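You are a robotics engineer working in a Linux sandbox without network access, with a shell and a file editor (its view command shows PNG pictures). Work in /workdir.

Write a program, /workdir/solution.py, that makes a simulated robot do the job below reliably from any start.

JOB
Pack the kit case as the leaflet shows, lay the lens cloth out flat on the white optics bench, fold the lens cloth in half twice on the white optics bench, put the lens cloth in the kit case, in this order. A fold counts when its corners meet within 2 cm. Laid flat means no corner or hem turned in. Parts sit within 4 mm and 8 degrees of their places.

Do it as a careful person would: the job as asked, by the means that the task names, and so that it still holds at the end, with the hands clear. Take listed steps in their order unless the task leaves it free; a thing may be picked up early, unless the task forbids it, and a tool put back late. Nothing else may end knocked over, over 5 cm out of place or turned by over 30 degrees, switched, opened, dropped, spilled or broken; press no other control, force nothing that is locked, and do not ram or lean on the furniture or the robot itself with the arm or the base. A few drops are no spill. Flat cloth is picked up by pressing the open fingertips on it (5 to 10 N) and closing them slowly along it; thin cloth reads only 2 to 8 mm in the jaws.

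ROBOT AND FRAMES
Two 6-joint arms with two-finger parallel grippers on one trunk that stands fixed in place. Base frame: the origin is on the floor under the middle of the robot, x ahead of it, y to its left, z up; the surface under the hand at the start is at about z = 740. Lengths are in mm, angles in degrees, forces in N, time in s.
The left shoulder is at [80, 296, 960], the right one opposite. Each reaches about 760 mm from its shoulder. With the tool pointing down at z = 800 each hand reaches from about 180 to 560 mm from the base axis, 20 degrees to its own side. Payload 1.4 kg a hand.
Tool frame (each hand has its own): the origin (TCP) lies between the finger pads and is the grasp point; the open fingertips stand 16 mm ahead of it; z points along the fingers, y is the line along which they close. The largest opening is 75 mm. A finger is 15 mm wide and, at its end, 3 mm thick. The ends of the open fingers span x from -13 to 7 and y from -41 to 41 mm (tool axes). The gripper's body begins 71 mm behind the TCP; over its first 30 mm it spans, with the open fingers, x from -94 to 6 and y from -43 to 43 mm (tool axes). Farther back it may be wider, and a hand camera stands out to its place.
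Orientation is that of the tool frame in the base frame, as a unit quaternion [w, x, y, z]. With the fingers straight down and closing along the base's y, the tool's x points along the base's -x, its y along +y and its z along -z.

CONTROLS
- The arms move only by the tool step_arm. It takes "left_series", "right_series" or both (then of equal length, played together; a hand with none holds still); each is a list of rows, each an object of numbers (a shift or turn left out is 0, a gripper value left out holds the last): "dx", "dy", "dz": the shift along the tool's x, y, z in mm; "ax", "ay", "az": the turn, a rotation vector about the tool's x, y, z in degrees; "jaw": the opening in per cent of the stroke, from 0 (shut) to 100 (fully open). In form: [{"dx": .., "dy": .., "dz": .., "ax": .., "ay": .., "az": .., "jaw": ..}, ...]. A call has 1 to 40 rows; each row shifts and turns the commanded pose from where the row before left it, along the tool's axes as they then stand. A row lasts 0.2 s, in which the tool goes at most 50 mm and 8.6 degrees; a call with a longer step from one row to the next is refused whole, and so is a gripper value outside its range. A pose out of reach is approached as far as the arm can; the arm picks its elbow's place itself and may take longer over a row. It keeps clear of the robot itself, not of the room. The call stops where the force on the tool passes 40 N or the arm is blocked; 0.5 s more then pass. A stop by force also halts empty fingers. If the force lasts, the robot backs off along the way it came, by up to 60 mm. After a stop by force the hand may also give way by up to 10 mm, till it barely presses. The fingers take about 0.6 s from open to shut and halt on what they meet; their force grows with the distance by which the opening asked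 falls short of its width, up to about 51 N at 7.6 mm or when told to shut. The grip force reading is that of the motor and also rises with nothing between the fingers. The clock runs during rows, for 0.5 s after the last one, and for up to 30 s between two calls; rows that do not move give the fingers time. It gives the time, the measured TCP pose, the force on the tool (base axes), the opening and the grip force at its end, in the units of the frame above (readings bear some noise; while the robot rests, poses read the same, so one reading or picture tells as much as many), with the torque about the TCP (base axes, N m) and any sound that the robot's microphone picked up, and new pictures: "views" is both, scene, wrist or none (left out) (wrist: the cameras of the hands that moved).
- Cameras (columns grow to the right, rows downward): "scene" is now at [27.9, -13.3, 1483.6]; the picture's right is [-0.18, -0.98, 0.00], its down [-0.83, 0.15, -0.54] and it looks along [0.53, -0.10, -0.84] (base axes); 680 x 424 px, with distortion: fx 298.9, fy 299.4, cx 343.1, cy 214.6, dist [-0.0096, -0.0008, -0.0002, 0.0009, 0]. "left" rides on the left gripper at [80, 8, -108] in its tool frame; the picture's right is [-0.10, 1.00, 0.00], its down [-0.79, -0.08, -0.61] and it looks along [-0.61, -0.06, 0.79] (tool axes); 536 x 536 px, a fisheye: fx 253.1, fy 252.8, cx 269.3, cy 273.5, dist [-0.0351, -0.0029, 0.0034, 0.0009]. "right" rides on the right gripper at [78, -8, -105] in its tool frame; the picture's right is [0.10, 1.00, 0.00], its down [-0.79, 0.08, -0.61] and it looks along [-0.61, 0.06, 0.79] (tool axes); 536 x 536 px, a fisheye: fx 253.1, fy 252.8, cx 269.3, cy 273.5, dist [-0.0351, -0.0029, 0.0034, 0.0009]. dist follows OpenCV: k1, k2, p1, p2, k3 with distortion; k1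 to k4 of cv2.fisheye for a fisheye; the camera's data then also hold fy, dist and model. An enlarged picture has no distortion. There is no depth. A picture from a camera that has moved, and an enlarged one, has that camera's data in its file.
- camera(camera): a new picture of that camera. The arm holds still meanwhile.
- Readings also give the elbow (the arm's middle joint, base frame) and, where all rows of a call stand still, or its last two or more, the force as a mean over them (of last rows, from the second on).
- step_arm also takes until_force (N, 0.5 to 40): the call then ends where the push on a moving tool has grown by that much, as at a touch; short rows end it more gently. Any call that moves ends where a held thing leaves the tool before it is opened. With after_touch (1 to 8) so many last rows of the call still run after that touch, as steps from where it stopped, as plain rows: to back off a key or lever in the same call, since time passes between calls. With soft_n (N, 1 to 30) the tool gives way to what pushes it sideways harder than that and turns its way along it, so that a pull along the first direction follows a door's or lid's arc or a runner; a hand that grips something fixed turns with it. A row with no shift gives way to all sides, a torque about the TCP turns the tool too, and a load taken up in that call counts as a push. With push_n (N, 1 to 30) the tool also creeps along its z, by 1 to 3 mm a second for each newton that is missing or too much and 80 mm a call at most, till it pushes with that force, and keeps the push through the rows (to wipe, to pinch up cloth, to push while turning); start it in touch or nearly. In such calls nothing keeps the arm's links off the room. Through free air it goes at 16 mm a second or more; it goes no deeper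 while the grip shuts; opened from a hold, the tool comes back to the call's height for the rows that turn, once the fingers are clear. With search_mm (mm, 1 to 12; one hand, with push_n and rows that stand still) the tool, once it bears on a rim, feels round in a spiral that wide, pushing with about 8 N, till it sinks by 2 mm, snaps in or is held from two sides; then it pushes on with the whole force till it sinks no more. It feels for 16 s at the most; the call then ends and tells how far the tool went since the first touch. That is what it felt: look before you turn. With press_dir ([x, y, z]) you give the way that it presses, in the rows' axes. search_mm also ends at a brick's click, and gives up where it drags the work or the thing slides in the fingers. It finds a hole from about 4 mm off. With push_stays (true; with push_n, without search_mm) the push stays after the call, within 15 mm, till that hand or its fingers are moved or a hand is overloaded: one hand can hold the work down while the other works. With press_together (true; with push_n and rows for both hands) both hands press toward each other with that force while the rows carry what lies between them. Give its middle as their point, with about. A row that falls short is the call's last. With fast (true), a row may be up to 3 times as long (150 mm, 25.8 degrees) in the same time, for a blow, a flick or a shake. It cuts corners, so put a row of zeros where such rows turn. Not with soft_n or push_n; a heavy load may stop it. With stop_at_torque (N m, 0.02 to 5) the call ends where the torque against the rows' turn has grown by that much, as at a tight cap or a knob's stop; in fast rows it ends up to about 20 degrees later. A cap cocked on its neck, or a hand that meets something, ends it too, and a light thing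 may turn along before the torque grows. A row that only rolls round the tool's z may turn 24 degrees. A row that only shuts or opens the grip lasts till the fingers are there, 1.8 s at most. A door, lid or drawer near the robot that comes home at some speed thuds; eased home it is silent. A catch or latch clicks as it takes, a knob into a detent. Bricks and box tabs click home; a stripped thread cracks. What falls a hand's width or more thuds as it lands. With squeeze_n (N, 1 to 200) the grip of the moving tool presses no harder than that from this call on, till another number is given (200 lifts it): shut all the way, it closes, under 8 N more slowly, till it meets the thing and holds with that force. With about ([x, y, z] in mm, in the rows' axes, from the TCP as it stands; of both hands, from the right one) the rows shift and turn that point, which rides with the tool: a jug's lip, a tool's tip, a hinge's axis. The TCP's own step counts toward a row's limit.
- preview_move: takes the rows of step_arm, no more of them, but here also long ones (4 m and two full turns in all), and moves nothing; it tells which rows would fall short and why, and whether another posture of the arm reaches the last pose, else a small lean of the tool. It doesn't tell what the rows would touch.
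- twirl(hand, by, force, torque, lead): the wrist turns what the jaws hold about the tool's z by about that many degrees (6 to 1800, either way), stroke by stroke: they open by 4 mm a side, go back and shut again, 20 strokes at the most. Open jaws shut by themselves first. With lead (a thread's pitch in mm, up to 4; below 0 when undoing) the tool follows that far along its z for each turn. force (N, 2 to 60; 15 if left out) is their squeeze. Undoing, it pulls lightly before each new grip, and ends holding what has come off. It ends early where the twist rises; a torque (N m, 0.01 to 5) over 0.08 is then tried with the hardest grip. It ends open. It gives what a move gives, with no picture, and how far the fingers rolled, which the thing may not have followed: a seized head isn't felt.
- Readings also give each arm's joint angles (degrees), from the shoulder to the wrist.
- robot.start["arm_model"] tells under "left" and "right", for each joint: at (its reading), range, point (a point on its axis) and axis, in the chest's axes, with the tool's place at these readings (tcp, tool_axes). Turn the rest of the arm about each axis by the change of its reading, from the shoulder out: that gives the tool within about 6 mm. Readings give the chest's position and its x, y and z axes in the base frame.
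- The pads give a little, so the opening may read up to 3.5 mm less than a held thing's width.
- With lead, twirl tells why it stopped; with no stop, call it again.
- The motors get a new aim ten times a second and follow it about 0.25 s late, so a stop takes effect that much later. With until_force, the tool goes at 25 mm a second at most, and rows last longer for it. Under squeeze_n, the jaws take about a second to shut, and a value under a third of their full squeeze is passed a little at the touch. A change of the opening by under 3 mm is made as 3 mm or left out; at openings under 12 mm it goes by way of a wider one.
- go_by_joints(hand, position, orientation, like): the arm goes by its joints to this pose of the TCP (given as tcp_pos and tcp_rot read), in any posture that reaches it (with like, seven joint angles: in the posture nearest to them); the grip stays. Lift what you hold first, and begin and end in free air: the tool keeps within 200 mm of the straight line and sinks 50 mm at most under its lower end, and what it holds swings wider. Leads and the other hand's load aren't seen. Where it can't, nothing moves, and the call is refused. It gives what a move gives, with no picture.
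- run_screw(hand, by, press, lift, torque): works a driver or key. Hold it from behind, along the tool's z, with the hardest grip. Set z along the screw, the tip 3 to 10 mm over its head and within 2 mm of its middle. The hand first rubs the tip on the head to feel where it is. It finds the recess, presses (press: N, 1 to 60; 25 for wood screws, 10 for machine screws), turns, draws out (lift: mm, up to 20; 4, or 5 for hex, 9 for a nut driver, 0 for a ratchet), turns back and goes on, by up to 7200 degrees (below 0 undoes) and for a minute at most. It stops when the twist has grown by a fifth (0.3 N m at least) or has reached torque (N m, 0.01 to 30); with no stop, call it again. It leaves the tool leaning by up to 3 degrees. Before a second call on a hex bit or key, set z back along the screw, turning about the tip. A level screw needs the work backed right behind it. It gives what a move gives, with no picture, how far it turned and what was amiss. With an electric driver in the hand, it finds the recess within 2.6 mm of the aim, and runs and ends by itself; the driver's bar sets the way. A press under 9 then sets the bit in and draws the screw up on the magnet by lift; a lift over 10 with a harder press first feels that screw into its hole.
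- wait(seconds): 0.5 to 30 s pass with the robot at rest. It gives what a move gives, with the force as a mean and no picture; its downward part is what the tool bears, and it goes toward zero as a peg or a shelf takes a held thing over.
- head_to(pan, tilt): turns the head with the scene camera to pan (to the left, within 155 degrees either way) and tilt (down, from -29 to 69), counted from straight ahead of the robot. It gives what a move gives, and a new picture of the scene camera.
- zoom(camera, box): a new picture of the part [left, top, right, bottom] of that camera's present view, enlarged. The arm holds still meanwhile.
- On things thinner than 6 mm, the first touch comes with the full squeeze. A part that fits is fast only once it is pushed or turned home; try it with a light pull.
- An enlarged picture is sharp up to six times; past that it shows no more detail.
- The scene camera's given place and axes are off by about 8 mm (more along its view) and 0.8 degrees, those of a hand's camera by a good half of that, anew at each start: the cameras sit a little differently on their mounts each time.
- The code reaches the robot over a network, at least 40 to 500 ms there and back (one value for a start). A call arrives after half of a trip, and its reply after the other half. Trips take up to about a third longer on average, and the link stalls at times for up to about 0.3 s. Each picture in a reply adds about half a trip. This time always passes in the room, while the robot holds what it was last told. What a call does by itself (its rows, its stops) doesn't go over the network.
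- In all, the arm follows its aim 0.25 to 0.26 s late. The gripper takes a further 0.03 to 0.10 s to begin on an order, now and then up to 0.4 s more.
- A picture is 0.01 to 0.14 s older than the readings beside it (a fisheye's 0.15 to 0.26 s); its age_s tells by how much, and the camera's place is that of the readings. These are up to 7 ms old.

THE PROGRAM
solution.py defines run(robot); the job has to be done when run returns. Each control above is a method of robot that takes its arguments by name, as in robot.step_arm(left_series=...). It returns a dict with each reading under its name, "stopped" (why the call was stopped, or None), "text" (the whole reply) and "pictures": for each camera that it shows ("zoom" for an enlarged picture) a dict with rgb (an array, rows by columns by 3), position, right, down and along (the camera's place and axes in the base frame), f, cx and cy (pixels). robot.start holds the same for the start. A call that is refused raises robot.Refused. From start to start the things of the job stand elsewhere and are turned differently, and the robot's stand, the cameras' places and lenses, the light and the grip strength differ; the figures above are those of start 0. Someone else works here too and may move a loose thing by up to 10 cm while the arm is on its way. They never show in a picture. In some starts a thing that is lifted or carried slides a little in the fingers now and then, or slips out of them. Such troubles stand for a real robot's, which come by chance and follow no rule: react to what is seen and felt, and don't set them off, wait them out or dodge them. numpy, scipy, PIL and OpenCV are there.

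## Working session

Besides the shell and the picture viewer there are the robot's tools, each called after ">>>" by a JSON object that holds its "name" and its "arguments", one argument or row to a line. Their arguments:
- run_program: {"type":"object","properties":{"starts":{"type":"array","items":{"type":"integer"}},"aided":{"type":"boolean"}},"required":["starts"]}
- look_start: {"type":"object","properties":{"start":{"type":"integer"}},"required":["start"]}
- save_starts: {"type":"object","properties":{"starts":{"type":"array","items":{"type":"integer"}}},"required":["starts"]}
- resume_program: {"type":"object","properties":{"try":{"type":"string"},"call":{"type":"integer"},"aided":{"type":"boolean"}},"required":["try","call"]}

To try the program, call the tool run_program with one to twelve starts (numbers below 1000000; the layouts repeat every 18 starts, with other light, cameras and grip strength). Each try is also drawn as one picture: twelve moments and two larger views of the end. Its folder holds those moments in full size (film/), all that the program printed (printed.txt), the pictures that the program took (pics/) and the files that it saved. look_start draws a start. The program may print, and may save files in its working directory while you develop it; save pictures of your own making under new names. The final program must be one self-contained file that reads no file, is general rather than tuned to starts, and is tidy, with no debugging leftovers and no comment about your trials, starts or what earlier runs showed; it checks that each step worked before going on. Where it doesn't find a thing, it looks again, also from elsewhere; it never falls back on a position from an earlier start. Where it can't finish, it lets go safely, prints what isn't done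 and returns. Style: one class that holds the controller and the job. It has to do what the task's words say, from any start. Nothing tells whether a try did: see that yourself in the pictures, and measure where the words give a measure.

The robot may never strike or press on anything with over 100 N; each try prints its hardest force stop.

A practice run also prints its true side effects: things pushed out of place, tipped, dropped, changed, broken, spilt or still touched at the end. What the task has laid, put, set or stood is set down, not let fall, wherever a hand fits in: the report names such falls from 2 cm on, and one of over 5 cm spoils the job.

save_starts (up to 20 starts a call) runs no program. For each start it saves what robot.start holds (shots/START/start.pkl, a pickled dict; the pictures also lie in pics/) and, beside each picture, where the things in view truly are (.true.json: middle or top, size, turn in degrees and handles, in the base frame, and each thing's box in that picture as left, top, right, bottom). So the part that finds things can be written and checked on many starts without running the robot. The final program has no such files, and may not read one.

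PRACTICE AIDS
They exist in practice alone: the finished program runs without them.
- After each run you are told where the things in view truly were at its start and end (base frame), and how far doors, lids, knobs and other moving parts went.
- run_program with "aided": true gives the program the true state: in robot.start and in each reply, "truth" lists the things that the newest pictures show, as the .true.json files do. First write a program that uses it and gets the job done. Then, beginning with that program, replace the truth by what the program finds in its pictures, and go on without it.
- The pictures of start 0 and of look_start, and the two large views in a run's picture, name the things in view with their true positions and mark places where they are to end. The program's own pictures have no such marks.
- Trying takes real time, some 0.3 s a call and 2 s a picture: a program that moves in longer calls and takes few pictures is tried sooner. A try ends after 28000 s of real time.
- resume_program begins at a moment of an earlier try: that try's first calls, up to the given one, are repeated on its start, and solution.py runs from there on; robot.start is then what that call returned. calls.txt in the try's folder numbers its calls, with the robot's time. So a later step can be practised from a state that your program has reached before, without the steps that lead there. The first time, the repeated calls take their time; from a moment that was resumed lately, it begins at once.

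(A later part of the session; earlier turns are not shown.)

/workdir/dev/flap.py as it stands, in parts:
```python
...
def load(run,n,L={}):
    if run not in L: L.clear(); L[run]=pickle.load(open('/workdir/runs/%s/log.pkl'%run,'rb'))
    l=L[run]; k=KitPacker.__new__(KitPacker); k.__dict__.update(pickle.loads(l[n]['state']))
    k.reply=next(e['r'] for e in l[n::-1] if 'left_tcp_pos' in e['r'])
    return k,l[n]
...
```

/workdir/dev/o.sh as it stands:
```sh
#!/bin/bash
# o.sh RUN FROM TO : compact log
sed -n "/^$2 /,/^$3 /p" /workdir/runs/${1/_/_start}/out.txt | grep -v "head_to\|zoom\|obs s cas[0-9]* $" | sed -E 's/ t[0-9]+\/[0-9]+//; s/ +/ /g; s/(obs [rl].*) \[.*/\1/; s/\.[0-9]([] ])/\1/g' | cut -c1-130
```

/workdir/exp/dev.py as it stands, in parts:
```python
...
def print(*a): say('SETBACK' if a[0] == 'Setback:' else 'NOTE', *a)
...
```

```bash
cd /workdir; cat src/10_core.py
```

```text
Corner = namedtuple("Corner", "tip out flaw")
Sheet = namedtuple("Sheet", "far_left near_left near_right far_right")
# The inner finger comes down on the cloth at the spot, the outer one a span from it toward the heading out.
Pinch = namedtuple("Pinch", "spot out yaw span least_tilt roll")


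class Setback(Exception):
    """A step did not work out and has to be begun again."""


class KitPacker:
    def __init__(self, robot):
        self.robot = robot
        self.reply = robot.start
        self.random = np.random.default_rng(0)
        self.mean, self.cov, self.slots = np.zeros(0), np.zeros((0, 0)), {}
        self.things, self.handled, self.clicked, self.holders = {}, set(), set(), set()
        self.leaflet = self.front_edge = self.at_work = self.girth = self.taken_from = None
        self.lays, self.rounds, self.openness, self.loose_end, self.spine = 0, 1, [], -30, None
        self.aim = {hand: self.read_pose(hand) for hand in SIDE}
        self.traces, self.steps = {}, []
        self.posture = {hand: joints(hand, self.aim[hand]) for hand in SIDE}
        self.scene = self.view(robot.start, "scene")
        self.reset("scene mount", [6, 6, 10, 0.6, 0.6, 0.6])
        for hand in SIDE:
            self.reset(hand + " mount", [3, 3, 5, 0.4, 0.4, 0.4])
            self.reset(hand + " zero", [1.5, 1.5, 2.5, 2.5, 2.5, 1.5])
            self.reset(hand + " gain", [0.6, 1, 1, 1, 0.6, 0.3])
            self.reset(hand + " base", [10, 6, 5, 0.4, 0.8, 0.2])
            self.reset(hand + " play", PLAY)

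    # ------------------------------------------------------------------ calls and pictures

    def call(self, control, **arguments):
        reply = getattr(self.robot, control)(**arguments)
        if self.at_work in CAPS and any(sound in str(reply.get("heard")) for sound in ("snap", "click")):
            self.clicked.add(self.at_work)
        if "left_tcp_pos" in reply:
            self.reply = reply
            for hand in SIDE:
                posture = joints(hand, self.read_pose(hand))
                self.forget_play(hand, length(posture - self.posture[hand]))
                self.posture[hand] = posture
        return reply

    def read_pose(self, hand):
        w, *xyz = self.reply[hand + "_tcp_rot"]
        angle = 2 * np.degrees(np.arctan2(length(xyz), w))
        return frame(self.reply[hand + "_tcp_pos"], turn(unit(xyz) * angle))

    def opening(self, hand):
        return self.reply[hand + "_opening"]

    @staticmethod
    def view(reply, camera, key=None):
        return dict(reply["pictures"][key or camera], camera=camera)

    def picture(self, camera):
        return self.view(self.call("camera", camera=camera), camera)

    def face(self, point):
        way = np.asarray(point) - [0, 0, self.scene["position"][2]]
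        tilt = np.clip(np.degrees(np.arctan2(-way[2], length(way[:2]) - 30)), 0, 66)
        self.scene = self.view(self.call("head_to", pan=float(heading(way)), tilt=float(tilt)), "scene")

    def enlarge(self, view, points):
        """A new, enlarged picture of the part of a camera's present view that just holds these points."""
        pixels, camera = self.project(view, points), view["camera"]
        size = np.array(view["rgb"].shape[1::-1])
        half = size / 2 * np.clip((np.ptp(pixels, axis=0) / size).max(), 1 / 7, 1)
        middle = np.clip((pixels.min(0) + pixels.max(0)) / 2, half, size - half)
        edges = [int(round(v)) for v in np.r_[middle - half, middle + half]]
        return self.view(self.call("zoom", camera=camera, box=edges), camera, "zoom")

    def close_up(self, points):
        if not in_picture(self.scene, self.project(self.scene, points), 12).all():
            self.face(np.mean(points, 0))
        return self.enlarge(self.scene, points)

    # ------------------------------------------------------------------ the filter

    def reset(self, name, spread):
        """Starts the six error terms of this name anew."""
        if name not in self.slots:
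            self.slots[name] = np.arange(6) + len(self.mean)
            self.mean, self.cov = np.pad(self.mean, (0, 6)), np.pad(self.cov, (0, 6))
        slot = self.slots[name]
        self.mean[slot] = self.cov[slot] = self.cov[:, slot] = 0
        self.doubt(name, spread)

    def doubt(self, name, spread):
        slot = self.slots[name]
        self.cov[slot, slot] += np.square(spread)

    def belief(self):
        return self.mean.copy(), self.cov.copy(), dict(self.things), dict(self.slots)

    def restore(self, belief):
        self.mean, self.cov, self.things, self.slots = (item.copy() for item in belief)

    def forget_play(self, hand, travel):
        """What the arm's model leaves unexplained holds only near the posture where it was seen."""
        slot, kept = self.slots[hand + " play"], np.exp(-travel / 0.7)
        self.mean[slot] *= kept
        self.cov[slot] *= kept
        self.cov[:, slot] *= kept
        self.doubt(hand + " play", PLAY * np.sqrt(1 - kept ** 2))

    def put(self, name, pose, spread, parent=None):
        """Notes that a thing is about at this pose, and rides with a hand or another thing if given."""
        self.things[name] = (parent, inverse(self.pose(parent)) @ pose)
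        self.reset(name, spread)

    def true_pose(self, hand, posture, mean):
        zero, gain, base, play = (mean[self.slots[hand + term]] for term in (" zero", " gain", " base", " play"))
        pose = chain(hand, posture + np.radians(zero + gain * (posture - MID_POSTURE)))[0]
        foot = SHOULDER * [1, SIDE[hand], 1]
        return shifted(nudge(base) @ shifted(pose, -foot), foot) @ nudge(play)

    def pose(self, name, mean=None):
        """The true pose of a hand or a thing."""
        mean = self.mean if mean is None else mean
        if name is None:
            return np.eye(4)
        if name in SIDE:
            return self.true_pose(name, self.posture[name], mean)
        parent, pose = self.things[name]
        return self.pose(parent, mean) @ pose @ nudge(mean[self.slots[name]])

    def place(self, name):
        return self.pose(name)[:3, 3]

    def middle(self, name):
        return apply(self.pose(name), HEIGHT[name] / 2 * UP)

    def terms(self, name):
        """The filter's entries on which the pose of a hand or a thing depends."""
        if name in SIDE:
            return [i for term in (" zero", " gain", " base", " play") for i in self.slots[name + term]]
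        return list(self.slots[name]) + self.terms(self.things[name][0]) if name in self.things else []

    def eye(self, view, mean=None):
        """The true pose of the camera that took a picture; a hand must not have moved since."""
        mean = self.mean if mean is None else mean
        camera = view["camera"]
        if "mount" not in view:
            axes = turn(turn_vector(np.array([view["right"], view["down"], view["along"]], float).T))
            view["mount"] = frame(view["position"], axes)
            if camera in SIDE:
                view["mount"] = inverse(self.read_pose(camera)) @ view["mount"]
        carrier = self.pose(camera if camera in SIDE else None, mean)
        return carrier @ view["mount"] @ nudge(mean[self.slots[camera + " mount"]])

    def project(self, view, points):
        return to_pixels(view, apply(inverse(self.eye(view)), points))

    def on_level(self, view, pixels, z=BENCH):
        """Where the rays through these pixels meet a level plane."""
        eye = self.eye(view)
        rays = to_rays(view, pixels) @ eye[:3, :3].T
        return eye[:3, 3] + rays * ((z - eye[2, 3]) / np.minimum(rays[..., 2:], -1e-3))

    def absorb(self, terms, step, information):
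        """Takes over a fit that moved these terms by step and gained this information on them."""
        prior = self.cov[np.ix_(terms, terms)]
        link = self.cov[:, terms]
        self.mean = self.mean + link @ np.linalg.solve(prior + 1e-9 * np.eye(len(terms)), step)
        self.cov = self.cov - link @ np.linalg.solve(np.eye(len(terms)) + information @ prior, information) @ link.T
        self.cov = (self.cov + self.cov.T) / 2

    # ------------------------------------------------------------------ outlines

    def pieces(self, name):
        """The convex pieces of a thing or of a hand's finger ends, in its own frame."""
        if name in SIDE:
            return [(FINGER_END + [0, self.opening(name) / 2, 0]) * [1, side, 1] for side in (1, -1)]
        return SHAPES[name]

    def hand_bulk(self, hand, opening):
        """Generous convex pieces round a gripper and, last, its camera, in the tool frame."""
        roots = [(FINGER_ROOT + [0, opening / 2, 0]) * [1, side, 1] for side in (1, -1)]
        return roots + GRIPPER + [box((-10, 108), 8 * SIDE[hand] + np.array([-15, 15]), (-140, -98))]

    def robot_bulk(self, camera):
        """Convex pieces of the robot that may hide things from a camera, in the base frame."""
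        bulk = []
        for hand in SIDE:
            pieces = self.hand_bulk(hand, self.opening(hand))
            bulk += [apply(self.pose(hand), piece) for piece in (pieces[:-1] if hand == camera else pieces)]
            if hand != camera:
                points, cube = chain(hand, self.posture[hand])[1], box(*[(-48, 48)] * 3)
                bulk += [np.r_[cube + a, cube + b, cube + a + 50 * UP] for a, b in zip(points[1:4], points[2:5])]
        return bulk

    def hidden(self, view, points):
        """Which points the robot or the leaflet hides in a picture."""
        from_base = inverse(self.eye(view))
        rays = unit(apply(from_base, points))
        sheet = apply(self.leaflet, [up * LEAFLET_SLOPE + [0, y, 0] for up in (30, 300) for y in (-210, 210)])
        rims = [apply(from_base, piece) for piece in self.robot_bulk(view["camera"]) + [sheet]]
        return np.any([beyond_outline(rim[silhouette(rim)], rays) < 0 for rim in rims], 0)

    @staticmethod
    def case_marks(eye, focal):
        """Edges on the case's rim; the foot of the case is lost in its shadow."""
        marks = []
        for middle, angle, half in CASE_RIM:
            along, by_foam = toward(angle - 90), middle == CASE_RIM[-1][0]
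            for point in at_height(middle, 34) + np.arange(-half, half, 6.0)[:, None] * along:
                wall = focal * 34 * (eye - point) @ toward(angle) / length(eye - point) ** 2
                if wall < 0:
                    marks.append((point, -along if by_foam else along, "dark"))
                elif wall > 5:
                    marks.append((point - 1.4 * toward(angle), along, "ridge"))
        return marks

    @staticmethod
    def lens_marks(eye, shaded):
        """The edge of the lens's glass and its bright ring, which also show against the dark case."""
        marks = []
        for angle in range(0, 360, 10):
            out, along = toward(angle), toward(angle - 90)
            if unit(eye - 50 * UP)[2] > 0.65 and not shaded:
                marks.append((11.7 * out + 50 * UP, along, "blue"))
            if unit(eye - 17 * out - 30 * UP) @ out > 0.2:
                marks.append((17 * out + 29.5 * UP, along, "ridge"))
        return marks

    @staticmethod
    def outline_marks(rim):
        sides = np.roll(rim, -1, 0) - rim
        run = np.r_[0, np.cumsum(length(sides))]
        marks = np.arange(0.5, run[-1], 2.5)
        return [(rim[i] + unit(sides[i]) * (mark - run[i]), unit(sides[i]), "dark")
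                for mark, i in zip(marks, np.searchsorted(run, marks) - 1)]

    def outline(self, view, names, mean):
        """Points on the free edges of these things: owner, place and tangent in its frame, kind of edge."""
        from_base = inverse(self.eye(view, mean))
        rims = []
        for name in list(self.things) + list(SIDE):
            relative = from_base @ self.pose(name, mean)
            for number, piece in enumerate(self.pieces(name)):
                rims.append((name, number, relative, piece[silhouette(apply(relative, piece))]))
        bulk = [apply(inverse(self.eye(view)), piece) for piece in self.robot_bulk(view["camera"])]
        screens = [(name, apply(relative, rim)) for name, _, relative, rim in rims]
        screens += [(None, piece[silhouette(piece)]) for piece in bulk]
        columns = []
        for index, (name, number, relative, rim) in enumerate(rims):
            if name not in names:
                continue
            eye = inverse(relative)[:3, 3]
            marks = self.case_marks(eye, view["f"]) if name == "case" else self.outline_marks(rim)
            if name == "lens":
                marks += self.lens_marks(eye, self.things[name][0] in SIDE)
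            points, along, kind = map(np.array, zip(*marks))
            seen, kind = apply(relative, points), kind.astype("U5")
            free = in_picture(view, to_pixels(view, seen))
            floor = self.floor_under(self.middle(name)) if name in PARTS and self.things[name][0] is None else 0
            for other, (screen_name, screen) in enumerate(screens):
                apart = beyond_outline(screen, unit(seen)) > 3 / view["f"]
                if name in CAPS and screen_name in ("case", CAPS[name]):
                    kind[~apart] = "warm"
                elif name in PARTS and screen_name == "case":
                    apart |= floor == TRAY[2]
                    kind[~apart & ((name, number) == ("camera", 0))] = "blue"
                    kind[~apart & (kind == "dark") & (floor == FOAM)] = "black"
                    sunk = (apply(self.pose(name, mean), points)[:, 2] < BENCH + FOAM + 2) & (floor != FOAM)
                    free &= apart | (kind != "dark") & ~sunk
                elif other != index:
                    free &= apart
            columns.append((np.full(free.sum(), names.index(name)), points[free], along[free], kind[free]))
        return [np.concatenate(column) for column in zip(*columns)]

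    @staticmethod
    def shades(view):
        """For each kind of edge an image that rises outward across it, or peaks on it if it is a ridge."""
        if "shades" not in view:
            light = blur((view["rgb"] / 255.0) ** 2.2, 0.7)
            light /= np.percentile(light[::4, ::4], 90, axis=(0, 1)).astype(np.float32) + 1e-3
            red, _, blue = cv2.split(light)
            view["shades"] = {"dark": light.min(2), "ridge": np.sqrt(light.min(2) + 0.01), "warm": blue - red,
                              "black": 0.1 * np.log(light.min(2).clip(max=0.06) + 0.003),
                              "blue": 2 * blur(np.sqrt(red + 0.05) - np.sqrt(blue + 0.05), 0.7)}
        return view["shades"]

    def find_edges(self, view, pixels, normals, kind, reach):
        """How far along each normal the nearest strong edge of its kind lies, and whether there is one."""
        steps = np.arange(-reach.max() - 4, reach.max() + 4.1, 0.5)
        track = pixels[:, None] + normals[:, None] * steps[:, None]
        profile = np.zeros(track.shape[:2])
        for key, image in self.shades(view).items():
            profile[kind == key] = sample(image, track[kind == key])
        inner, middle, outer = profile[:, :-12], profile[:, 6:-6], profile[:, 12:]
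        strength = profile[:, 8:-4] - profile[:, 4:-8]
        strength = np.where(kind[:, None] == "ridge", 1.5 * (middle - np.maximum(inner, outer)), strength)
        steps = steps[6:-6]
        near = np.exp(-0.5 * (steps / (1.3 * reach[:, None])) ** 2) * (np.abs(steps) <= reach[:, None])
        best, rows = np.clip(np.argmax(strength * near, 1), 1, len(steps) - 2), np.arange(len(pixels))
        before, peak, after = (strength[rows, best + i] for i in (-1, 0, 1))
        fraction = np.clip(0.25 * (before - after) / np.minimum(before - 2 * peak + after, -1e-6), -0.5, 0.5)
        clear = (kind != "dark") | (outer[rows, best] > 1.5 * inner[rows, best])
        return steps[best] + fraction, clear & (peak > 0.04)

    def match(self, view, names, terms, start, reaches):
        """Pulls the outlines onto the picture's edges, searching less widely each round."""
        def relatives(mean):
            from_base = inverse(self.eye(view, mean))
            return np.array([(from_base @ self.pose(name, mean))[:3] for name in names])

        def moved(step):
            mean = self.mean.copy()
            mean[terms] += step
            return mean

        prior = self.cov[np.ix_(terms, terms)]
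        stiffness = np.linalg.inv(prior + 1e-9 * np.eye(len(terms)))
        step = start
        slopes = np.array([relatives(moved(step + 0.01 * e)) for e in np.eye(len(terms))])
        slopes = (slopes - relatives(moved(step))) / 0.01
        for number, widest in enumerate(reaches):
            if number % 2 == 0:
                owner, places, tangents, kind = self.outline(view, names, moved(step))
                if len(owner) < 6:
                    return None
                places = np.c_[places, np.ones(len(owner))]
                shifts = np.einsum("tnij,nj->nit", slopes[:, owner], places)
            relative = relatives(moved(step))[owner]
            seen = np.einsum("nij,nj->ni", relative, places)
            pixels = to_pixels(view, seen)
            lens = np.stack([to_pixels(view, seen + 0.01 * e) - pixels for e in np.eye(3)], -1) / 0.01
            normals = unit(np.einsum("nij,njk,nk->ni", lens, relative[:, :, :3], tangents))[:, ::-1] * [1, -1]
            flow = lens @ shifts
            jacobian = np.einsum("ni,nit->nt", normals, flow)
            noise = np.hypot(0.5, 0.45 * view["f"] / length(seen))
            spread = np.sqrt(((jacobian @ prior) * jacobian).sum(1))
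            reach = np.minimum(3 * spread, widest) + 2.5 * noise
            offset, found = self.find_edges(view, pixels, normals, kind, reach)
            for _ in range(4):
                weight = found / (1 + (offset / (0.4 * reach)) ** 2) ** 2 / (0.7 * reach) ** 2
                information = jacobian.T @ (jacobian * weight[:, None])
                change = np.linalg.solve(information + stiffness, jacobian.T @ (weight * offset) - stiffness @ step)
                step, offset = step + change, offset - jacobian @ change
        hit = found & (np.abs(offset) < 1.3 * noise)
        counts = {name: (int(hit[owner == i].sum()), int((owner == i).sum())) for i, name in enumerate(names)}
        return dict(step=step, information=information, counts=counts, pixels=pixels, normals=normals, flow=flow,
                    kind=kind, score=hit.sum() - 0.3 * (~hit).sum() - 0.3 * step @ stiffness @ step)

    def likely_steps(self, view, terms, fit, count):
        """Draws from the filter's doubt the steps that lay the outlines best on the blurred picture."""
        values, vectors = np.linalg.eigh(self.cov[np.ix_(terms, terms)])
        steps = 1.2 * (self.random.normal(size=(3000, len(terms))) * np.sqrt(np.maximum(values, 0))) @ vectors.T
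        pixels = fit["pixels"][::2] + np.einsum("nit,st->sni", fit["flow"][::2], steps)
        across = 5 * fit["normals"][::2]
        image = blur(self.shades(view)["black" if np.mean(fit["kind"] == "black") > 0.3 else "dark"], 4)
        score = np.clip(sample(image, pixels + across, 0) - sample(image, pixels - across, 0), -0.1, 0.3).sum(1)
        return steps[np.argsort(-score)[:count]]

    def observe(self, view, names=None, draws=0):
        """Fits the outlines of things to a picture and updates the filter.

        Returns for each thing in view the share of its outline that was found. Things that do not
        fit are left out of the update. With draws, that many other first guesses are tried too.
        """
        own = [view["camera"]] if view["camera"] in SIDE else []
        names = list(self.things if names is None else names)
        names += [hand for hand in own if self.reply[hand + "_grip_force"] < 5]
        shares = {}
        while names:
            terms = set(self.slots[view["camera"] + " mount"])
            terms = sorted(terms.union(*(self.terms(name) for name in names + own)))
            guesses = [np.zeros(len(terms))]
            if draws:
                first = self.match(view, names, terms, guesses[0], (0,))
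                guesses += list(self.likely_steps(view, terms, first, draws)) if first else []
            fits = [self.match(view, names, terms, guess, (14, 10, 6, 3, 1, 0, 0)) for guess in guesses]
            fit = max(filter(None, fits), key=lambda f: f["score"], default=None)
            if fit is None:
                break
            shares.update({name: hits / count for name, (hits, count) in fit["counts"].items() if count >= 8})
            wrong = [name for name in names if shares.get(name, 1) < 0.45]
            if not wrong:
                self.absorb(terms, fit["step"], fit["information"])
                break
            names = [name for name in names if name not in wrong]
        return shares
```

```bash
cd /workdir; dev/o.sh 165_183 104 125; echo; dev/o.sh 165_182 8 30 | head -50; grep -n "out of reach" runs/165_start183/calls.txt | head -3 | cut -c1-600; grep -B6 -A3 "out of reach" runs/165_start180/out.txt | cut -c1-150
```

```text
104 r [ 548 -458 822] yaw -18 tilt 15 F [0 0 2] op 0 
105 r [ 547 -456 854] yaw -18 tilt 14 F [-2 1 0] op 0 
106 r [ 551 -458 876] yaw -18 tilt 22 F [1 0 0] op 69 
 obs r cas97 cam100 len50 Y100 R100 rig79
 obs s cas100 cam100 len20 Y96 R100 
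NOTE Done: packing the lens cap
108 r [ 251 -518 979] yaw -30 tilt 6 F [-1 2 -1] op 69 
CLOTH 110 open 0.20 sides [ 86 144 169 83] z [ 1 1 1 32] seen [ 54 257 80 248] 18 [ 0 12 10 11] x 369..496
STEP 110 spread
111 l [424 28 814] yaw 49 tilt 4 F [ 1 -1 0] op 48 
112 l [424 27 783] yaw 49 tilt 3 F [0 0 0] op 48 
113 l [424 27 756] yaw 49 tilt 4 F [0 2 2] op 48 
NOTE land l [-0 0 -0]
114 l [424 28 755] yaw 49 tilt 4 F [1 0 9] op 48 
115 l [412 37 758] yaw 49 tilt 3 F [ 1 -1 1] op 2 squee=200 
NOTE pinch 115 l [412 38 743] yaw 49 tilt 3 op 2.0
116 l [411 38 804] yaw 49 tilt 3 F [ 0 0 -1] op 2 
117 l [ 380 -189. 1160] yaw -9 tilt 67 F [-1 1 0] op 2 
118 l [388 222. 814] yaw 0 tilt 6 F [-2 0 0] op 2 
CLOTH 120 open 0.46 sides [213 167 145 267] z [ 1 1 57 3] x 266..459
121 r [273 96 817] yaw 86 tilt 5 F [0 0 0] op 44 
122 r [273. 95 794. ] yaw 86 tilt 5 F [1 0 0] op 44 REACH 
SETBACK Setback: the move was stopped: out of reach
123 l [388 221 814] yaw 0 tilt 6 F [1 0 0] op 2 REACH 
SETBACK Setback: the move was stopped: out of reach
124 l [388 221 814] yaw 0 tilt 6 F [0 0 0] op 2 REACH 
SETBACK Setback: the move was stopped: out of reach
125 l [388 221 814] yaw 0 tilt 6 F [-1 0 0] op 2 REACH 

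GUESS 8 lens cap 0.96 [-1.8, 1.5, 0] axis [0. 0. 1.] None 0s
9 l [293. 28 901] yaw -49 tilt 10 F [0 0 0] op 75 
 obs l cas32 cam100 len87 Y100 lef94
10 l [248 -47 870] yaw -10 tilt 17 F [-1 0 0] op 75 
 obs l cas46 cam100 len80 Y100 R68 lef97
11 l [ 440 -113 872. ] yaw -69 tilt 28 F [-1 1 0] op 75 
 obs l cas76 cam100 len96 Y100 R100 lef88
12 l [266 17 848] yaw -39 tilt 12 F [0 1 0] op 75 
 obs l len75 Y100 lef79
13 l [247 25 917] yaw -5 tilt 18 F [-1 1 -1] op 75 
 obs l cas65 len82 Y100 R98 lef75
14 l [246 517 979] yaw 30 tilt 6 F [-1 -2 -1] op 75 
15 r [ 372 -219 900] yaw 15 tilt 10 F [-2 0 0] op 75 
 obs r cas95 cam93 len83 Y100 R100 rig11
16 r [ 362 -135 870] yaw -26 tilt 20 F [-1 0 1] op 75 
 obs r cas65 cam100 len93 Y100 R93 rig75
17 r [ 429 -225 870] yaw 34 tilt 28 F [ 0 0 -1] op 75 
 obs r cas57 cam98 len87 Y96 R100 rig39
18 r [ 319 -206 850. ] yaw 5 tilt 12 F [-1 -1 0] op 75 
 obs r cas82 cam100 Y98 rig100
19 r [ 434 -166 917] yaw -30 tilt 18 F [0 0 0] op 75 
 obs r cas69 cam100 len96 Y96 R100 rig88
20 r [ 250 -516 978] yaw -30 tilt 6 F [-1 2 -2] op 75 
NOTE Done: finding the things
24 r [ 571 -187 844] yaw 55 tilt 32 F [0 0 0] op 51 
 obs r cam95 len85 R100 rig51
25 r [ 571 -188 818. ] yaw 55 tilt 32 F [1 0 0] op 51 
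 obs r cam95 len84 R100 rig71
26 r [ 570 -187 781] yaw 55 tilt 32 F [ 0 -1 1] op 51 
 obs r cam98 len72 R100 rig63
27 r [ 570 -186 780] yaw 55 tilt 32 F [2 2 2] op 28 squee=30 
28 r [ 564 -186 784] yaw 55 tilt 31 F [0 0 0] op 28 
 obs r cam74 len73 R100
29 r [ 554. -280 836. ] yaw 24 tilt 32 F [ 3 0 -1] op 13 stopped in row 8 (right hand): the held thing left the tool; 
SETBACK Setback: the move was stopped: stopped in row 8 (right hand): the held thing left the tool; the commanded pose is now the 
30 r [ 553 -279 835] yaw 24 tilt 31 F [ 0 0 -1] op 52 
445 t1146/2007 l [ 323.7  327.4 1069.4] yaw -79 tilt 31 F [-1 -1 -1] op 2.3    
445 t1146/2007 r [ 325.1  -11.7 1069. ] yaw 4 tilt 32 F [1 2 1] op 1.9    
446 t1147/2011 l [ 324.5  336.2 1069.6] yaw -80 tilt 31 F [ 1 -1  1] op 2.3    
446 t1147/2011 r [ 326.5  -18.7 1073.9] yaw 3 tilt 30 F [-1  1  0] op 2.1    
447 t1149/2016 l [ 249.8  293.8 1062.6] yaw -80 tilt 13 F [ 1 -1 -1] op 2.3  REACH  
447 t1149/2016 r [ 241.2  -62.8 1066.1] yaw 4 tilt 31 F [1 1 1] op 2.1  REACH  
SETBACK Setback: the move was stopped: out of reach
448 t1151/2023 l [ 341.9  292.  1059.7] yaw -80 tilt 23 F [ 0 -1  0] op 2.3    
448 t1151/2023 r [ 337.7  -65.5 1064.5] yaw 4 tilt 31 F [-1  1 -1] op 2.1    
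SNAG 448 right 0.49
```

View /workdir/runs/165_start183/film.png

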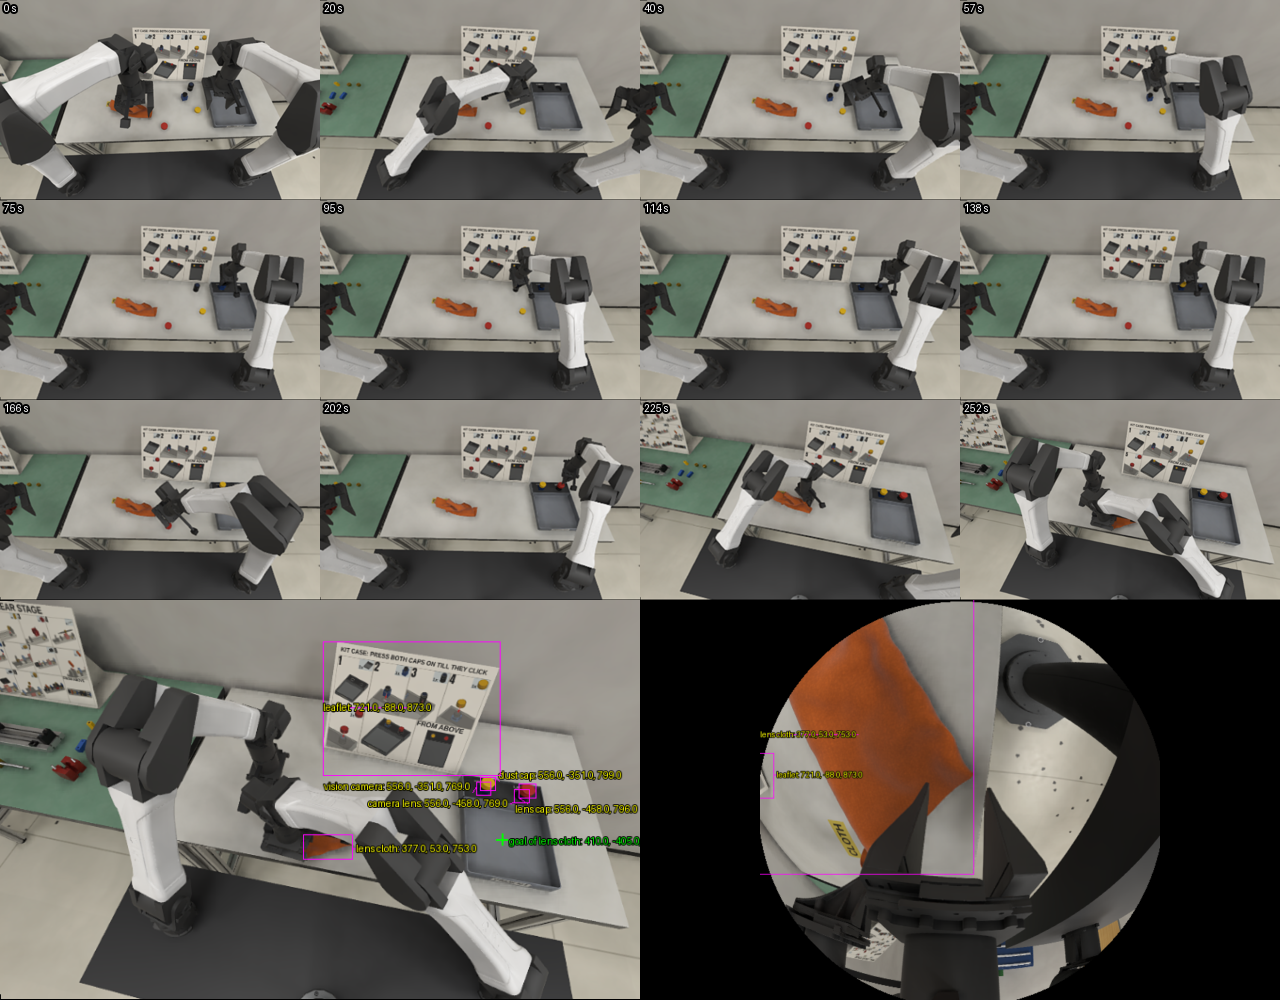

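```bash
cd /workdir; cat exp/dev.py | head -120; ls runs/165_start183 | head; sed -n '121,125p' runs/165_start183/calls.txt | cut -c1-300
```

```text
import pickle, time, traceback
np.set_printoptions(precision=1, suppress=True, linewidth=200)
_LOG = open('out.txt', 'w')
def say(*a):
    _LOG.write(' '.join(('%.2f' % x if isinstance(x, float) else str(x)) for x in a) + '\n'); _LOG.flush()
TN = {'case': 'kit case', 'camera': 'vision camera', 'lens': 'camera lens', 'dust cap': 'dust cap', 'lens cap': 'lens cap'}
class Dev(KitPacker):
    def __init__(s, robot):
        s.log = []; s.T = {}; s.npic = 0; s.t0 = time.time()
        s.note('start', {}, robot.start)
        if 'scene' not in robot.start.get('pictures', {}): robot.start.setdefault('pictures', {})['scene'] = {}
        super().__init__(robot)
    def note(s, name, args, r):
        for t in r.get('truth') or []:
            if 'centre' in t or 'bench' in t['name']: s.T[t['name']] = t
        s.log.append(dict(name=name, args=args, r=r))
    def state(s): return pickle.dumps({k: v for k, v in s.__dict__.items() if k not in ('robot', 'log', 'reply', 'scene')} | {'scene': {k: v for k, v in s.scene.items() if k not in ('hsv', 'shades', 'rgb')}})
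    def call(s, control, **a):
        s.log[-1]['state'] = s.state()
        r = super().call(control, **a); s.note(control, a, r)
        n = len(s.log) - 1
        if control == 'step_arm':
            for h in SIDE:
                if h + '_series' in a:
                    p = s.pose(h); z = p[:3, 2]
                    say(n, 't%.0f/%.0f' % (r['t'], time.time() - s.t0), h[0], p[:3, 3], 'yaw %.0f tilt %.0f' % (heading(p[:3, 1]) - 90, np.degrees(np.arccos(-z[2]))), 'F', np.array(r[h + '_contact_force']).round().astype(int), 'op %.1f' % r[h + '_opening'],
                        ' '.join('%s=%s' % (k[:5], v) for k, v in a.items() if 'series' not in k and k not in ('press_dir', 'views')), 'REACH' * any('out of reach' in k for k in r), (r['stopped'] or '')[:60], r.get('heard', ''))
        else: say(n, control, a)
        return r
    def errors(s, names):
        return {n: (apply(s.pose(n), UP * HEIGHT[n] / 2) - s.T[TN[n]]['centre']).round(1).tolist() for n in names if n in s.things and TN[n] in s.T}
    def observe(s, view, names=None, draws=0):
        h = view['camera']; a = s.pose(h) if h in SIDE else None
        o = super().observe(view, names, draws)
        say('    obs', h[0], ' '.join('%s%d' % (k.replace('dust cap', 'Y').replace('lens cap', 'R')[:3], 100 * v) for k, v in o.items()), np.r_[gap(a, s.pose(h))] if h in SIDE else '')
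        return o
    def resume(s, run, n):
        L = pickle.load(open('/workdir/runs/%s/log.pkl' % run, 'rb')); st = pickle.loads(L[n]['state']); st.pop('t0'); st.pop('npic')
        s.log = [dict(name='pad', r={})] * n + s.log
        s.__dict__.update(st); s.turning=0; s.handled|=globals().get('HANDLED',set()); s.front_edge=globals().get('EDGE',s.front_edge); s.scene['rgb'] = np.zeros((424, 680, 3), np.uint8)
    def save(s):
        s.log[-1]['state'] = s.state(); pickle.dump(s.log, open('log.pkl', 'wb'))
def run(robot):
    k = Dev(robot)
    try: main(k)
    except Exception: say(traceback.format_exc()); print('EXC')
    finally: k.save()
def _cl(s, tag='', at=None, half=230):
    at = np.array([420, 60, 740.]) if at is None else np.array(at, float)
    v = s.close_up(at + box((-half, half), (-half, half), (0,))); t = s.T['lens cloth']; s.npic += 1
    im = v['rgb'][..., ::-1].copy(); cv2.putText(im, '%d %s' % (len(s.log) - 1, tag), (5, 22), 0, .8, (255, 0, 0), 2); cv2.imwrite('c%02d.png' % s.npic, im)
    c = np.array(t['own_corners']) + (s.place('case') - s.T['kit case']['centre']) * [1, 1, 0]
    say('CLOTH', len(s.log) - 1, tag, c.round().astype(int).tolist(), t['lies_open'], t['top_z'], 'sides', length(c - np.roll(c, -1, 0)).round(), {k: v for k, v in t.items() if k not in ('name', 'centre', 'corners', 'top_z', 'own_corners', 'lies_open', 'box')} or '')
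    return c
Dev.cl = _cl
def _w(s, hand, tag='', half=65):
    c = s.project(s.view(s.robot.start, hand) if 0 else s.picture(hand), s.tip(hand)).astype(int).tolist() if 0 else [265 if hand == 'left' else 273, 265]
    v = s.view(s.call('zoom', camera=hand, box=[c[0] - half, c[1] - half, c[0] + half, c[1] + half]), hand, 'zoom'); s.npic += 1
    im = cv2.resize(v['rgb'][..., ::-1], (680, 680))[128:552].copy(); cv2.putText(im, '%d %s' % (len(s.log) - 1, tag), (5, 42), 0, 1.2, (255, 0, 0), 2); cv2.imwrite('c%02d.png' % s.npic, im)
Dev.w = _w
def _wf(s, v, tag=''):
    im = cv2.resize(v['rgb'][..., ::-1], (680, 680))[20:444].copy(); s.npic += 1; cv2.putText(im, '%d %s' % (len(s.log) - 1, tag), (5, 42), 0, 1.2, (255, 120, 0), 2); cv2.imwrite('c%02d.png' % s.npic, im)
Dev.wf = _wf
def _top(s, tag, at, half=170):
    c = s.cl(tag, at, half); v = s.view(s.log[-1]['r'], 'scene', 'zoom'); sc = 212 / half
    P = grid(at[0] - (np.arange(424) - 212) / sc, at[1] - (np.arange(680) - 340) / sc, 744); u = s.project(v, P).astype(np.float32)
    im = cv2.remap(v['rgb'][..., ::-1].copy(), u[..., 0], u[..., 1], cv2.INTER_CUBIC)
    for i, p in enumerate(c): cv2.circle(im, (int(340 - (p[1] - at[1]) * sc), int(212 - (p[0] - at[0]) * sc)), 3, [(255, 0, 0), (0, 255, 0), (255, 255, 0), (255, 0, 255)][i], -1)
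    cv2.putText(im, '%d %s' % (len(s.log) - 1, tag), (5, 22), 0, .8, (255, 0, 0), 2); cv2.imwrite('c%02d.png' % s.npic, im); return c
Dev.top = _top
def variant(*options):
    n = int(open('/tmp/variant').read()); open('/tmp/variant', 'w').write(str(n + 1)); say('NOTE variant', options[n]); return options[n]
def _look(s, hands=tuple(SIDE)):
    v = KitPacker.look_at_cloth(s, hands); t = s.T.get('lens cloth'); P = s.hem(v)[0]; s.npic += 1
    at = (P.min(0) + P.max(0)) / 2; sc = min(424 / (np.ptp(P[:, 0]) + 50), 680 / (np.ptp(P[:, 1]) + 50))
    u = s.project(v, grid(at[0] - (np.arange(424) - 212) / sc, at[1] - (np.arange(680) - 340) / sc, 742)).astype(np.float32)
    im = cv2.remap(v['rgb'][..., ::-1].copy(), u[..., 0], u[..., 1], cv2.INTER_CUBIC); px = lambda p: (int(340 - (p[1] - at[1]) * sc), int(212 - (p[0] - at[0]) * sc))
    for c in s.corners(v): cv2.line(im, px(c.tip + 4 * toward(c.out)), px(c.tip + 14 * toward(c.out)), (0, 0, 0), 2); cv2.putText(im, '%.0f' % c.flaw, px(c.tip + 18 * toward(c.out)), 0, .7, (0, 0, 0), 2)
    note = ''
    if t:
        c = np.array(t['own_corners']) + (s.place('case') - s.T['kit case']['centre']) * [1, 1, 0]
        for i, p in enumerate(c): cv2.circle(im, px(p), 5, [(255, 0, 0), (0, 255, 0), (255, 255, 0), (255, 0, 255)][i], -1)
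        note = 'open %.2f sides %s z %s' % (t['lies_open'], length(c - np.roll(c, -1, 0)).round().astype(int), (c[:, 2] - 740).astype(int))
    sh = s.sheet(v) if len(hands) == 2 else None
    if sh: m = s.measure(v, sh); note += ' seen %s %.0f %s' % (m[0].round().astype(int), m[1], np.round([c.flaw for c in sh]).astype(int))
    say('CLOTH', len(s.log) - 1, note, 'x %.0f..%.0f' % (P[:, 0].min(), P[:, 0].max()))
    cv2.putText(im, '%d' % (len(s.log) - 1), (50, 26), 0, 1, (255, 0, 0), 2); cv2.imwrite('c%02d.png' % s.npic, im); return v
Dev.look_at_cloth = _look
def _pinch(s, grasps, *a):
    r = KitPacker.pinch(s, grasps, *a)
    say('NOTE pinch', len(s.log) - 1, *['%s %s yaw %.0f tilt %.0f op %.1f' % (h[0], s.tip(h).round().astype(int), s.yaw(h), np.degrees(np.arccos(-s.pose(h)[2, 2])), s.opening(h)) for h in grasps]); return r
Dev.pinch = _pinch
def _auto(s):
    """resume: finds the run and call by the robot's time and pose"""
    import glob, os
    r0 = s.robot.start
    for run in open('/tmp/resume_from').read().split():
        L = pickle.load(open('/workdir/runs/%s/log.pkl' % run, 'rb'))
        n = [i for i, e in enumerate(L) if 'state' in e and abs(e['r'].get('t', -9) - r0['t']) < 0.3 and e['r'].get('left_tcp_pos', r0['left_tcp_pos']) == r0['left_tcp_pos']]
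        if n: return s.resume(run, n[-1])
def _snap(s, tag=''):
    if s.scene['rgb'].max() == 0 or abs(heading(s.scene['along'])) > 20: s.face([450, 60, 740])
    v = s.view(s.call('zoom', camera='scene', box=[150, 60, 590, 334]), 'scene', 'zoom'); s.npic += 1; t = s.T['lens cloth']
    im = v['rgb'][..., ::-1].copy(); cv2.putText(im, '%d %s' % (len(s.log) - 1, tag), (50, 26), 0, 1, (255, 0, 0), 2); cv2.imwrite('c%02d.png' % s.npic, im)
    say('CLOTH', len(s.log) - 1, tag, (np.array(t['own_corners']) + (s.place('case') - s.T['kit case']['centre']) * [1, 1, 0]).round().astype(int).tolist())
Dev.snap = _snap
def film(*names):
    for name in names:
        def f(s, *a, _f=getattr(Dev, name), _n=name, **k):
            r = _f(s, *a, **k); keep = s.reply; s.snap(_n); s.reply = keep; return r
        setattr(Dev, name, f)
def print(*a): say('SETBACK' if a[0] == 'Setback:' else 'NOTE', *a)
def _cf2(s, v):
    r = KitPacker.stagger(s, v); q=np.array(s.T['lens cloth']['own_corners']); say('STAGGER', len(s.log)-1, '%.0f true %.0f'%(r,length(q[:,None]-q).max())); return r
Dev.stagger = _cf2
def limit(n):
    def call(s, control, _c=Dev.call, **a):
        if len(s.log) > n: raise SystemError('enough')
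c01.png
c02.png
calls.txt
film
film.png
log.pkl
out.txt
pics
printed.txt
solution.py
121 240.2 s step_arm
122 241.0 s step_arm
123 241.8 s step_arm
124 242.6 s step_arm
125 243.4 s step_arm
```

View /workdir/runs/165_start181/film.png

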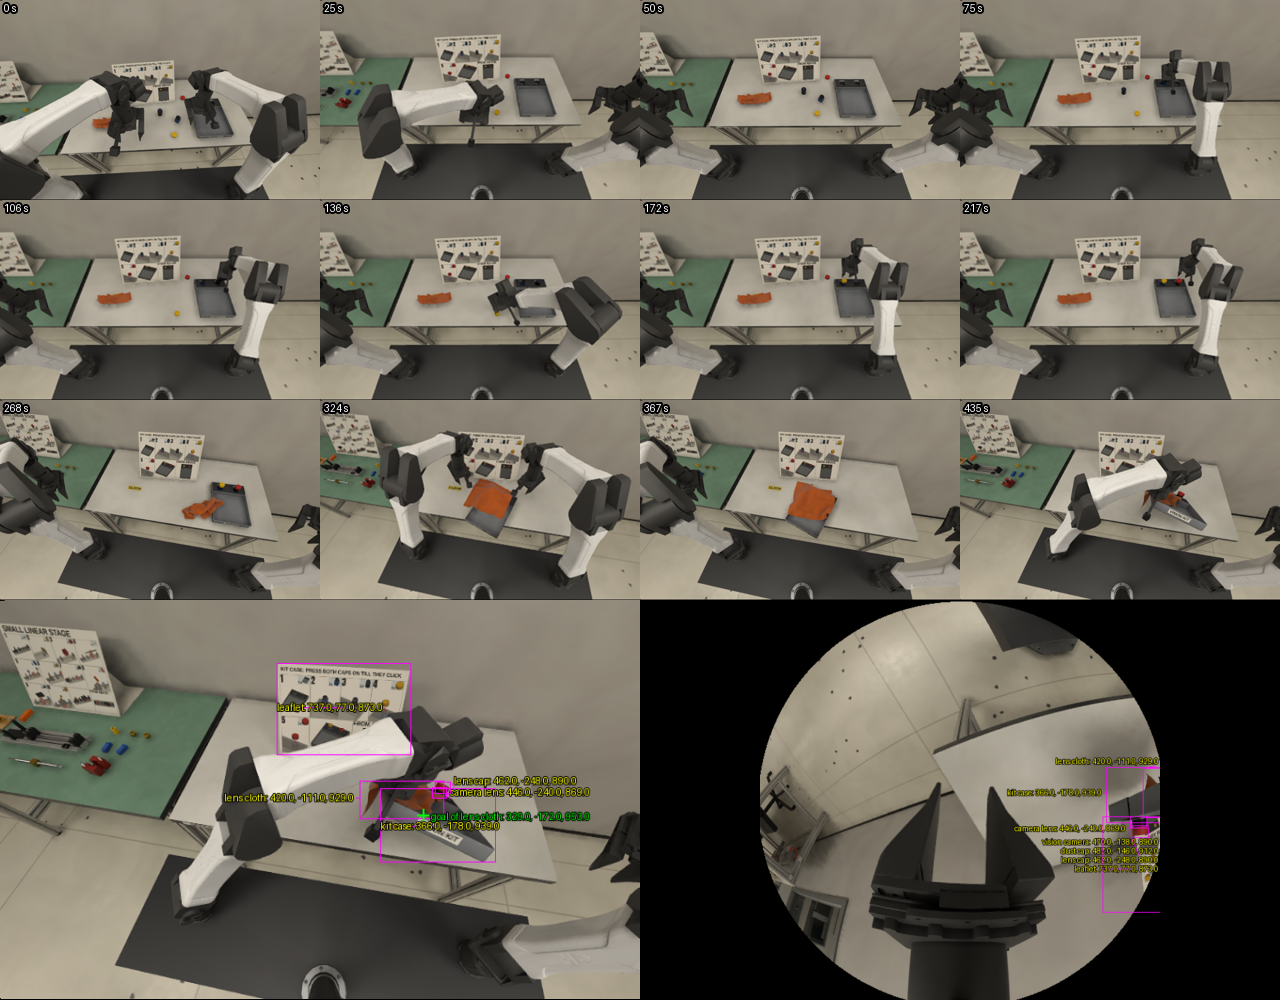

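View /workdir/runs/165_start182/film.png

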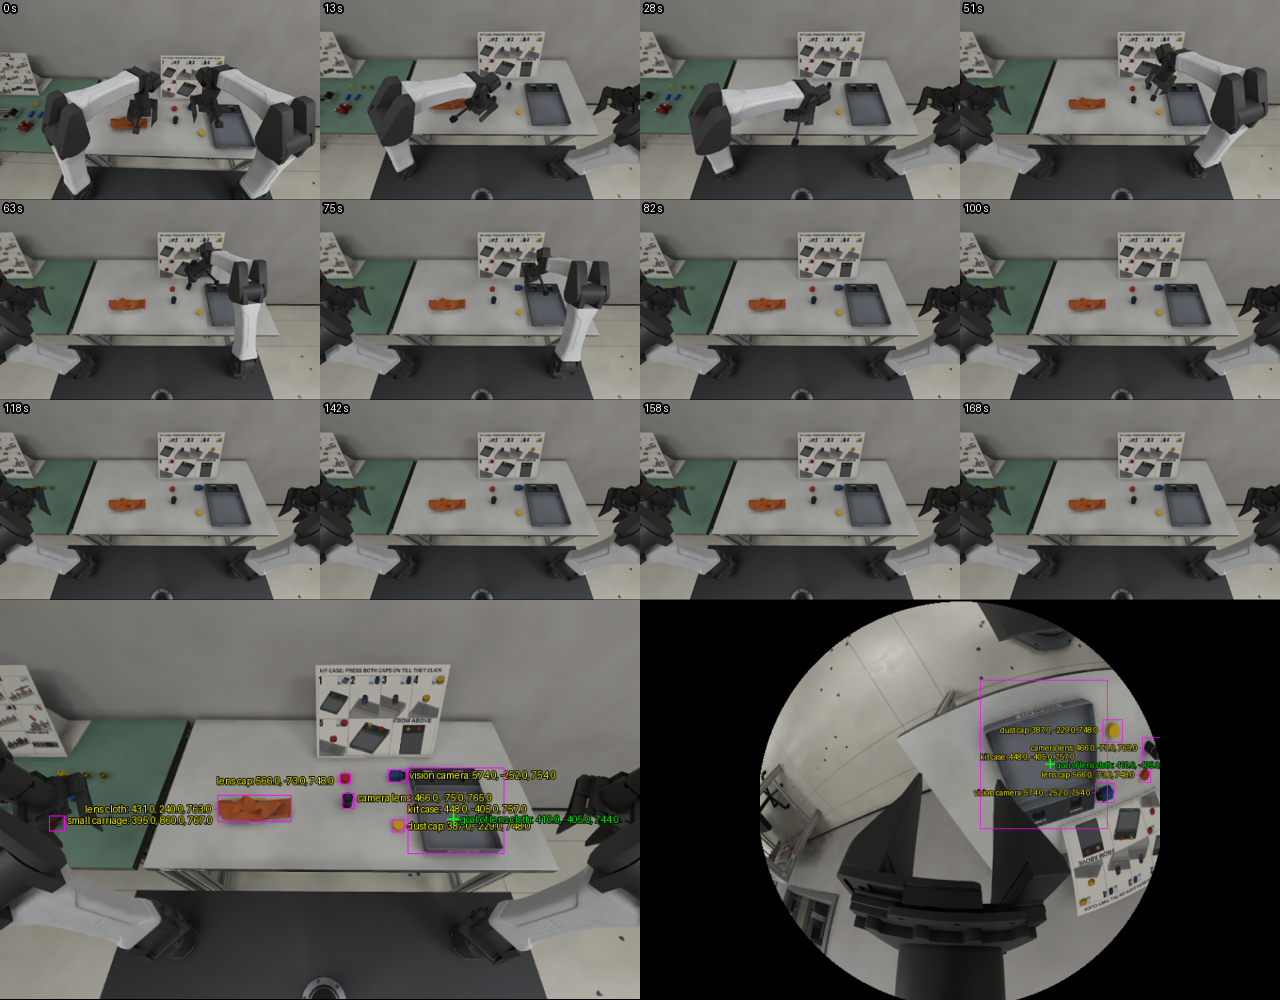

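```bash
cd /workdir; python3 - <<'P'
import pickle
for run,ns in (('165_start183',(122,123)),('165_start180',(447,))):
    L=pickle.load(open('runs/%s/log.pkl'%run,'rb'))
    for n in ns:
        r=L[n]['r']; print(n,[(k,r[k]) for k in r if 'reach' in k], r['stopped'])
P
dev/o.sh 165_181 108 150 | cut -c1-110
```

```text
122 [('right hand out of reach, approached as far as the arm can', 'row 1 (row 1: the arm would meet the other arm; short by 9.0 mm and 0.0 degrees)')] out of reach
123 [('left hand out of reach, approached as far as the arm can', 'row 1 (row 1: the arm would meet the other arm; short by 38.0 mm and 0.0 degrees)')] out of reach
447 [('left hand out of reach, approached as far as the arm can', 'row 5 (row 5: joint 4 at its end (1 is at the shoulder); short by 6.0 mm and 1.0 degrees)')] out of reach
108 r [ 608 -408 823] yaw -11 tilt 25 F [ 2 -1 0] op 0 
109 r [ 606 -405 852] yaw -11 tilt 24 F [-4 2 0] op 0 
110 r [ 610 -406 875] yaw -11 tilt 25 F [ 5 -1 0] op 69 
 obs r cas100 cam92 len33 Y94 R100 rig97
 obs s cas100 cam93 len20 Y98 R100 
NOTE Done: packing the lens cap
112 r [ 252 -516 977] yaw -30 tilt 6 F [ 1 -2 0] op 69 
CLOTH 114 open 0.21 sides [ 75 132 54 153] z [1 7 1 4] seen [ 81 201 84 227] 21 [ 1 1 12 4] x 453..555
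STEP 114 spread
115 l [538 217 813] yaw 50 tilt 7 F [3 0 0] op 47 
116 l [539 218 779] yaw 50 tilt 7 F [-2 1 1] op 47 
117 l [541 215 759] yaw 50 tilt 7 F [-2 0 0] op 47 
NOTE land l [-0. -1 2]
118 l [541 217. 754] yaw 50 tilt 7 F [1 2 7] op 47 
119 l [527 227 757. ] yaw 50 tilt 7 F [ 2 0 -1] op 1 squee=200 
NOTE pinch 119 l [528 229 741] yaw 50 tilt 7 op 1.5
120 l [525 227 801] yaw 50 tilt 6 F [ 1 0 -1] op 1 
121 l [ 412 -155 1156] yaw -7 tilt 66 F [-1 1 -1] op 1 
122 l [ 413 -157 1157] yaw -7 tilt 66 F [0 1 0] op 0 
SETBACK Setback: INJECTED trail any
123 l [ 414 -157 1154] yaw -7 tilt 66 F [ 0 -1 0] op 0 
124 l [ 415. -156 1200] yaw -10 tilt 71 F [ 3 -3 3] op 0 
125 l [ 412 -156. 1162] yaw -7 tilt 66 F [ 0 1 -1] op 0 
126 l [424 256 816] yaw 0 tilt 6 F [0 0 0] op 0 
127 l [425 270 792] yaw 0 tilt 6 F [-1 0 1] op 0 
128 l [424 271 790] yaw 0 tilt 6 F [1 1 0] op 36 
129 l [422 272 857] yaw 0 tilt 6 F [ 0 0 -1] op 36 
130 l [438. 301 933] yaw 40 tilt 9 F [1 0 0] op 36 
131 l [248 519 979] yaw 30 tilt 6 F [1 1 0] op 36 
CLOTH 133 open 0.28 sides [192 101 171 131] z [1 1 5 1] seen [ 24 284 60 255] 79 [8 6 1 3] x 344..546
STEP 133 spread
134 r [ 504 -331. 817] yaw -3 tilt 3 F [-2 0 1] op 49 
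135 r [ 505 -329 788] yaw -3 tilt 3 F [0 1 1] op 49 
136 r [ 505 -330 761] yaw -3 tilt 3 F [0 0 0] op 49 
NOTE land r [1 0 0]
137 r [ 505 -330 760] yaw -3 tilt 3 F [-1 2 6] op 49 
138 r [ 506 -311 762] yaw -3 tilt 3 F [ 1 -1 1] op 1 squee=200 
NOTE pinch 138 r [ 507 -311 747] yaw -3 tilt 3 op 1.5
139 r [ 506 -311 808] yaw -3 tilt 4 F [-1 -2 1] op 1 
140 r [ 414 318 1153] yaw 35 tilt 91 F [-1 -3 -1] op 1 thud
141 r [424 -89 814. ] yaw -0 tilt 6 F [2 1 0] op 1 
CLOTH 143 open 0.43 sides [235 241 205 186] z [ 1 1 43 1] x 331..530
144 l [480 170 811] yaw -50 tilt 3 F [-4 2 0] op 47 
145 l [482 169 781] yaw -50 tilt 3 F [ 0 0 -1] op 47 
146 l [482 168 758] yaw -50 tilt 3 F [-1 0 1] op 47 
NOTE land l [ 1 -0 1]
147 l [482 168 755] yaw -50 tilt 4 F [4 0 7] op 47 
148 l [470 158 758] yaw -49 tilt 3 F [1 0 2] op 1 squee=200 
NOTE pinch 148 l [470 158 743] yaw -49 tilt 3 op 1.5
149 l [468 161 804] yaw -49 tilt 4 F [-3 0 0] op 1 
149 r [422 -88 858] yaw 0 tilt 6 F [-4 -1 -1] op 1 
150 l [ 377 150 1067] yaw -77 tilt 27 F [ 0 0 -2] op 1 
```

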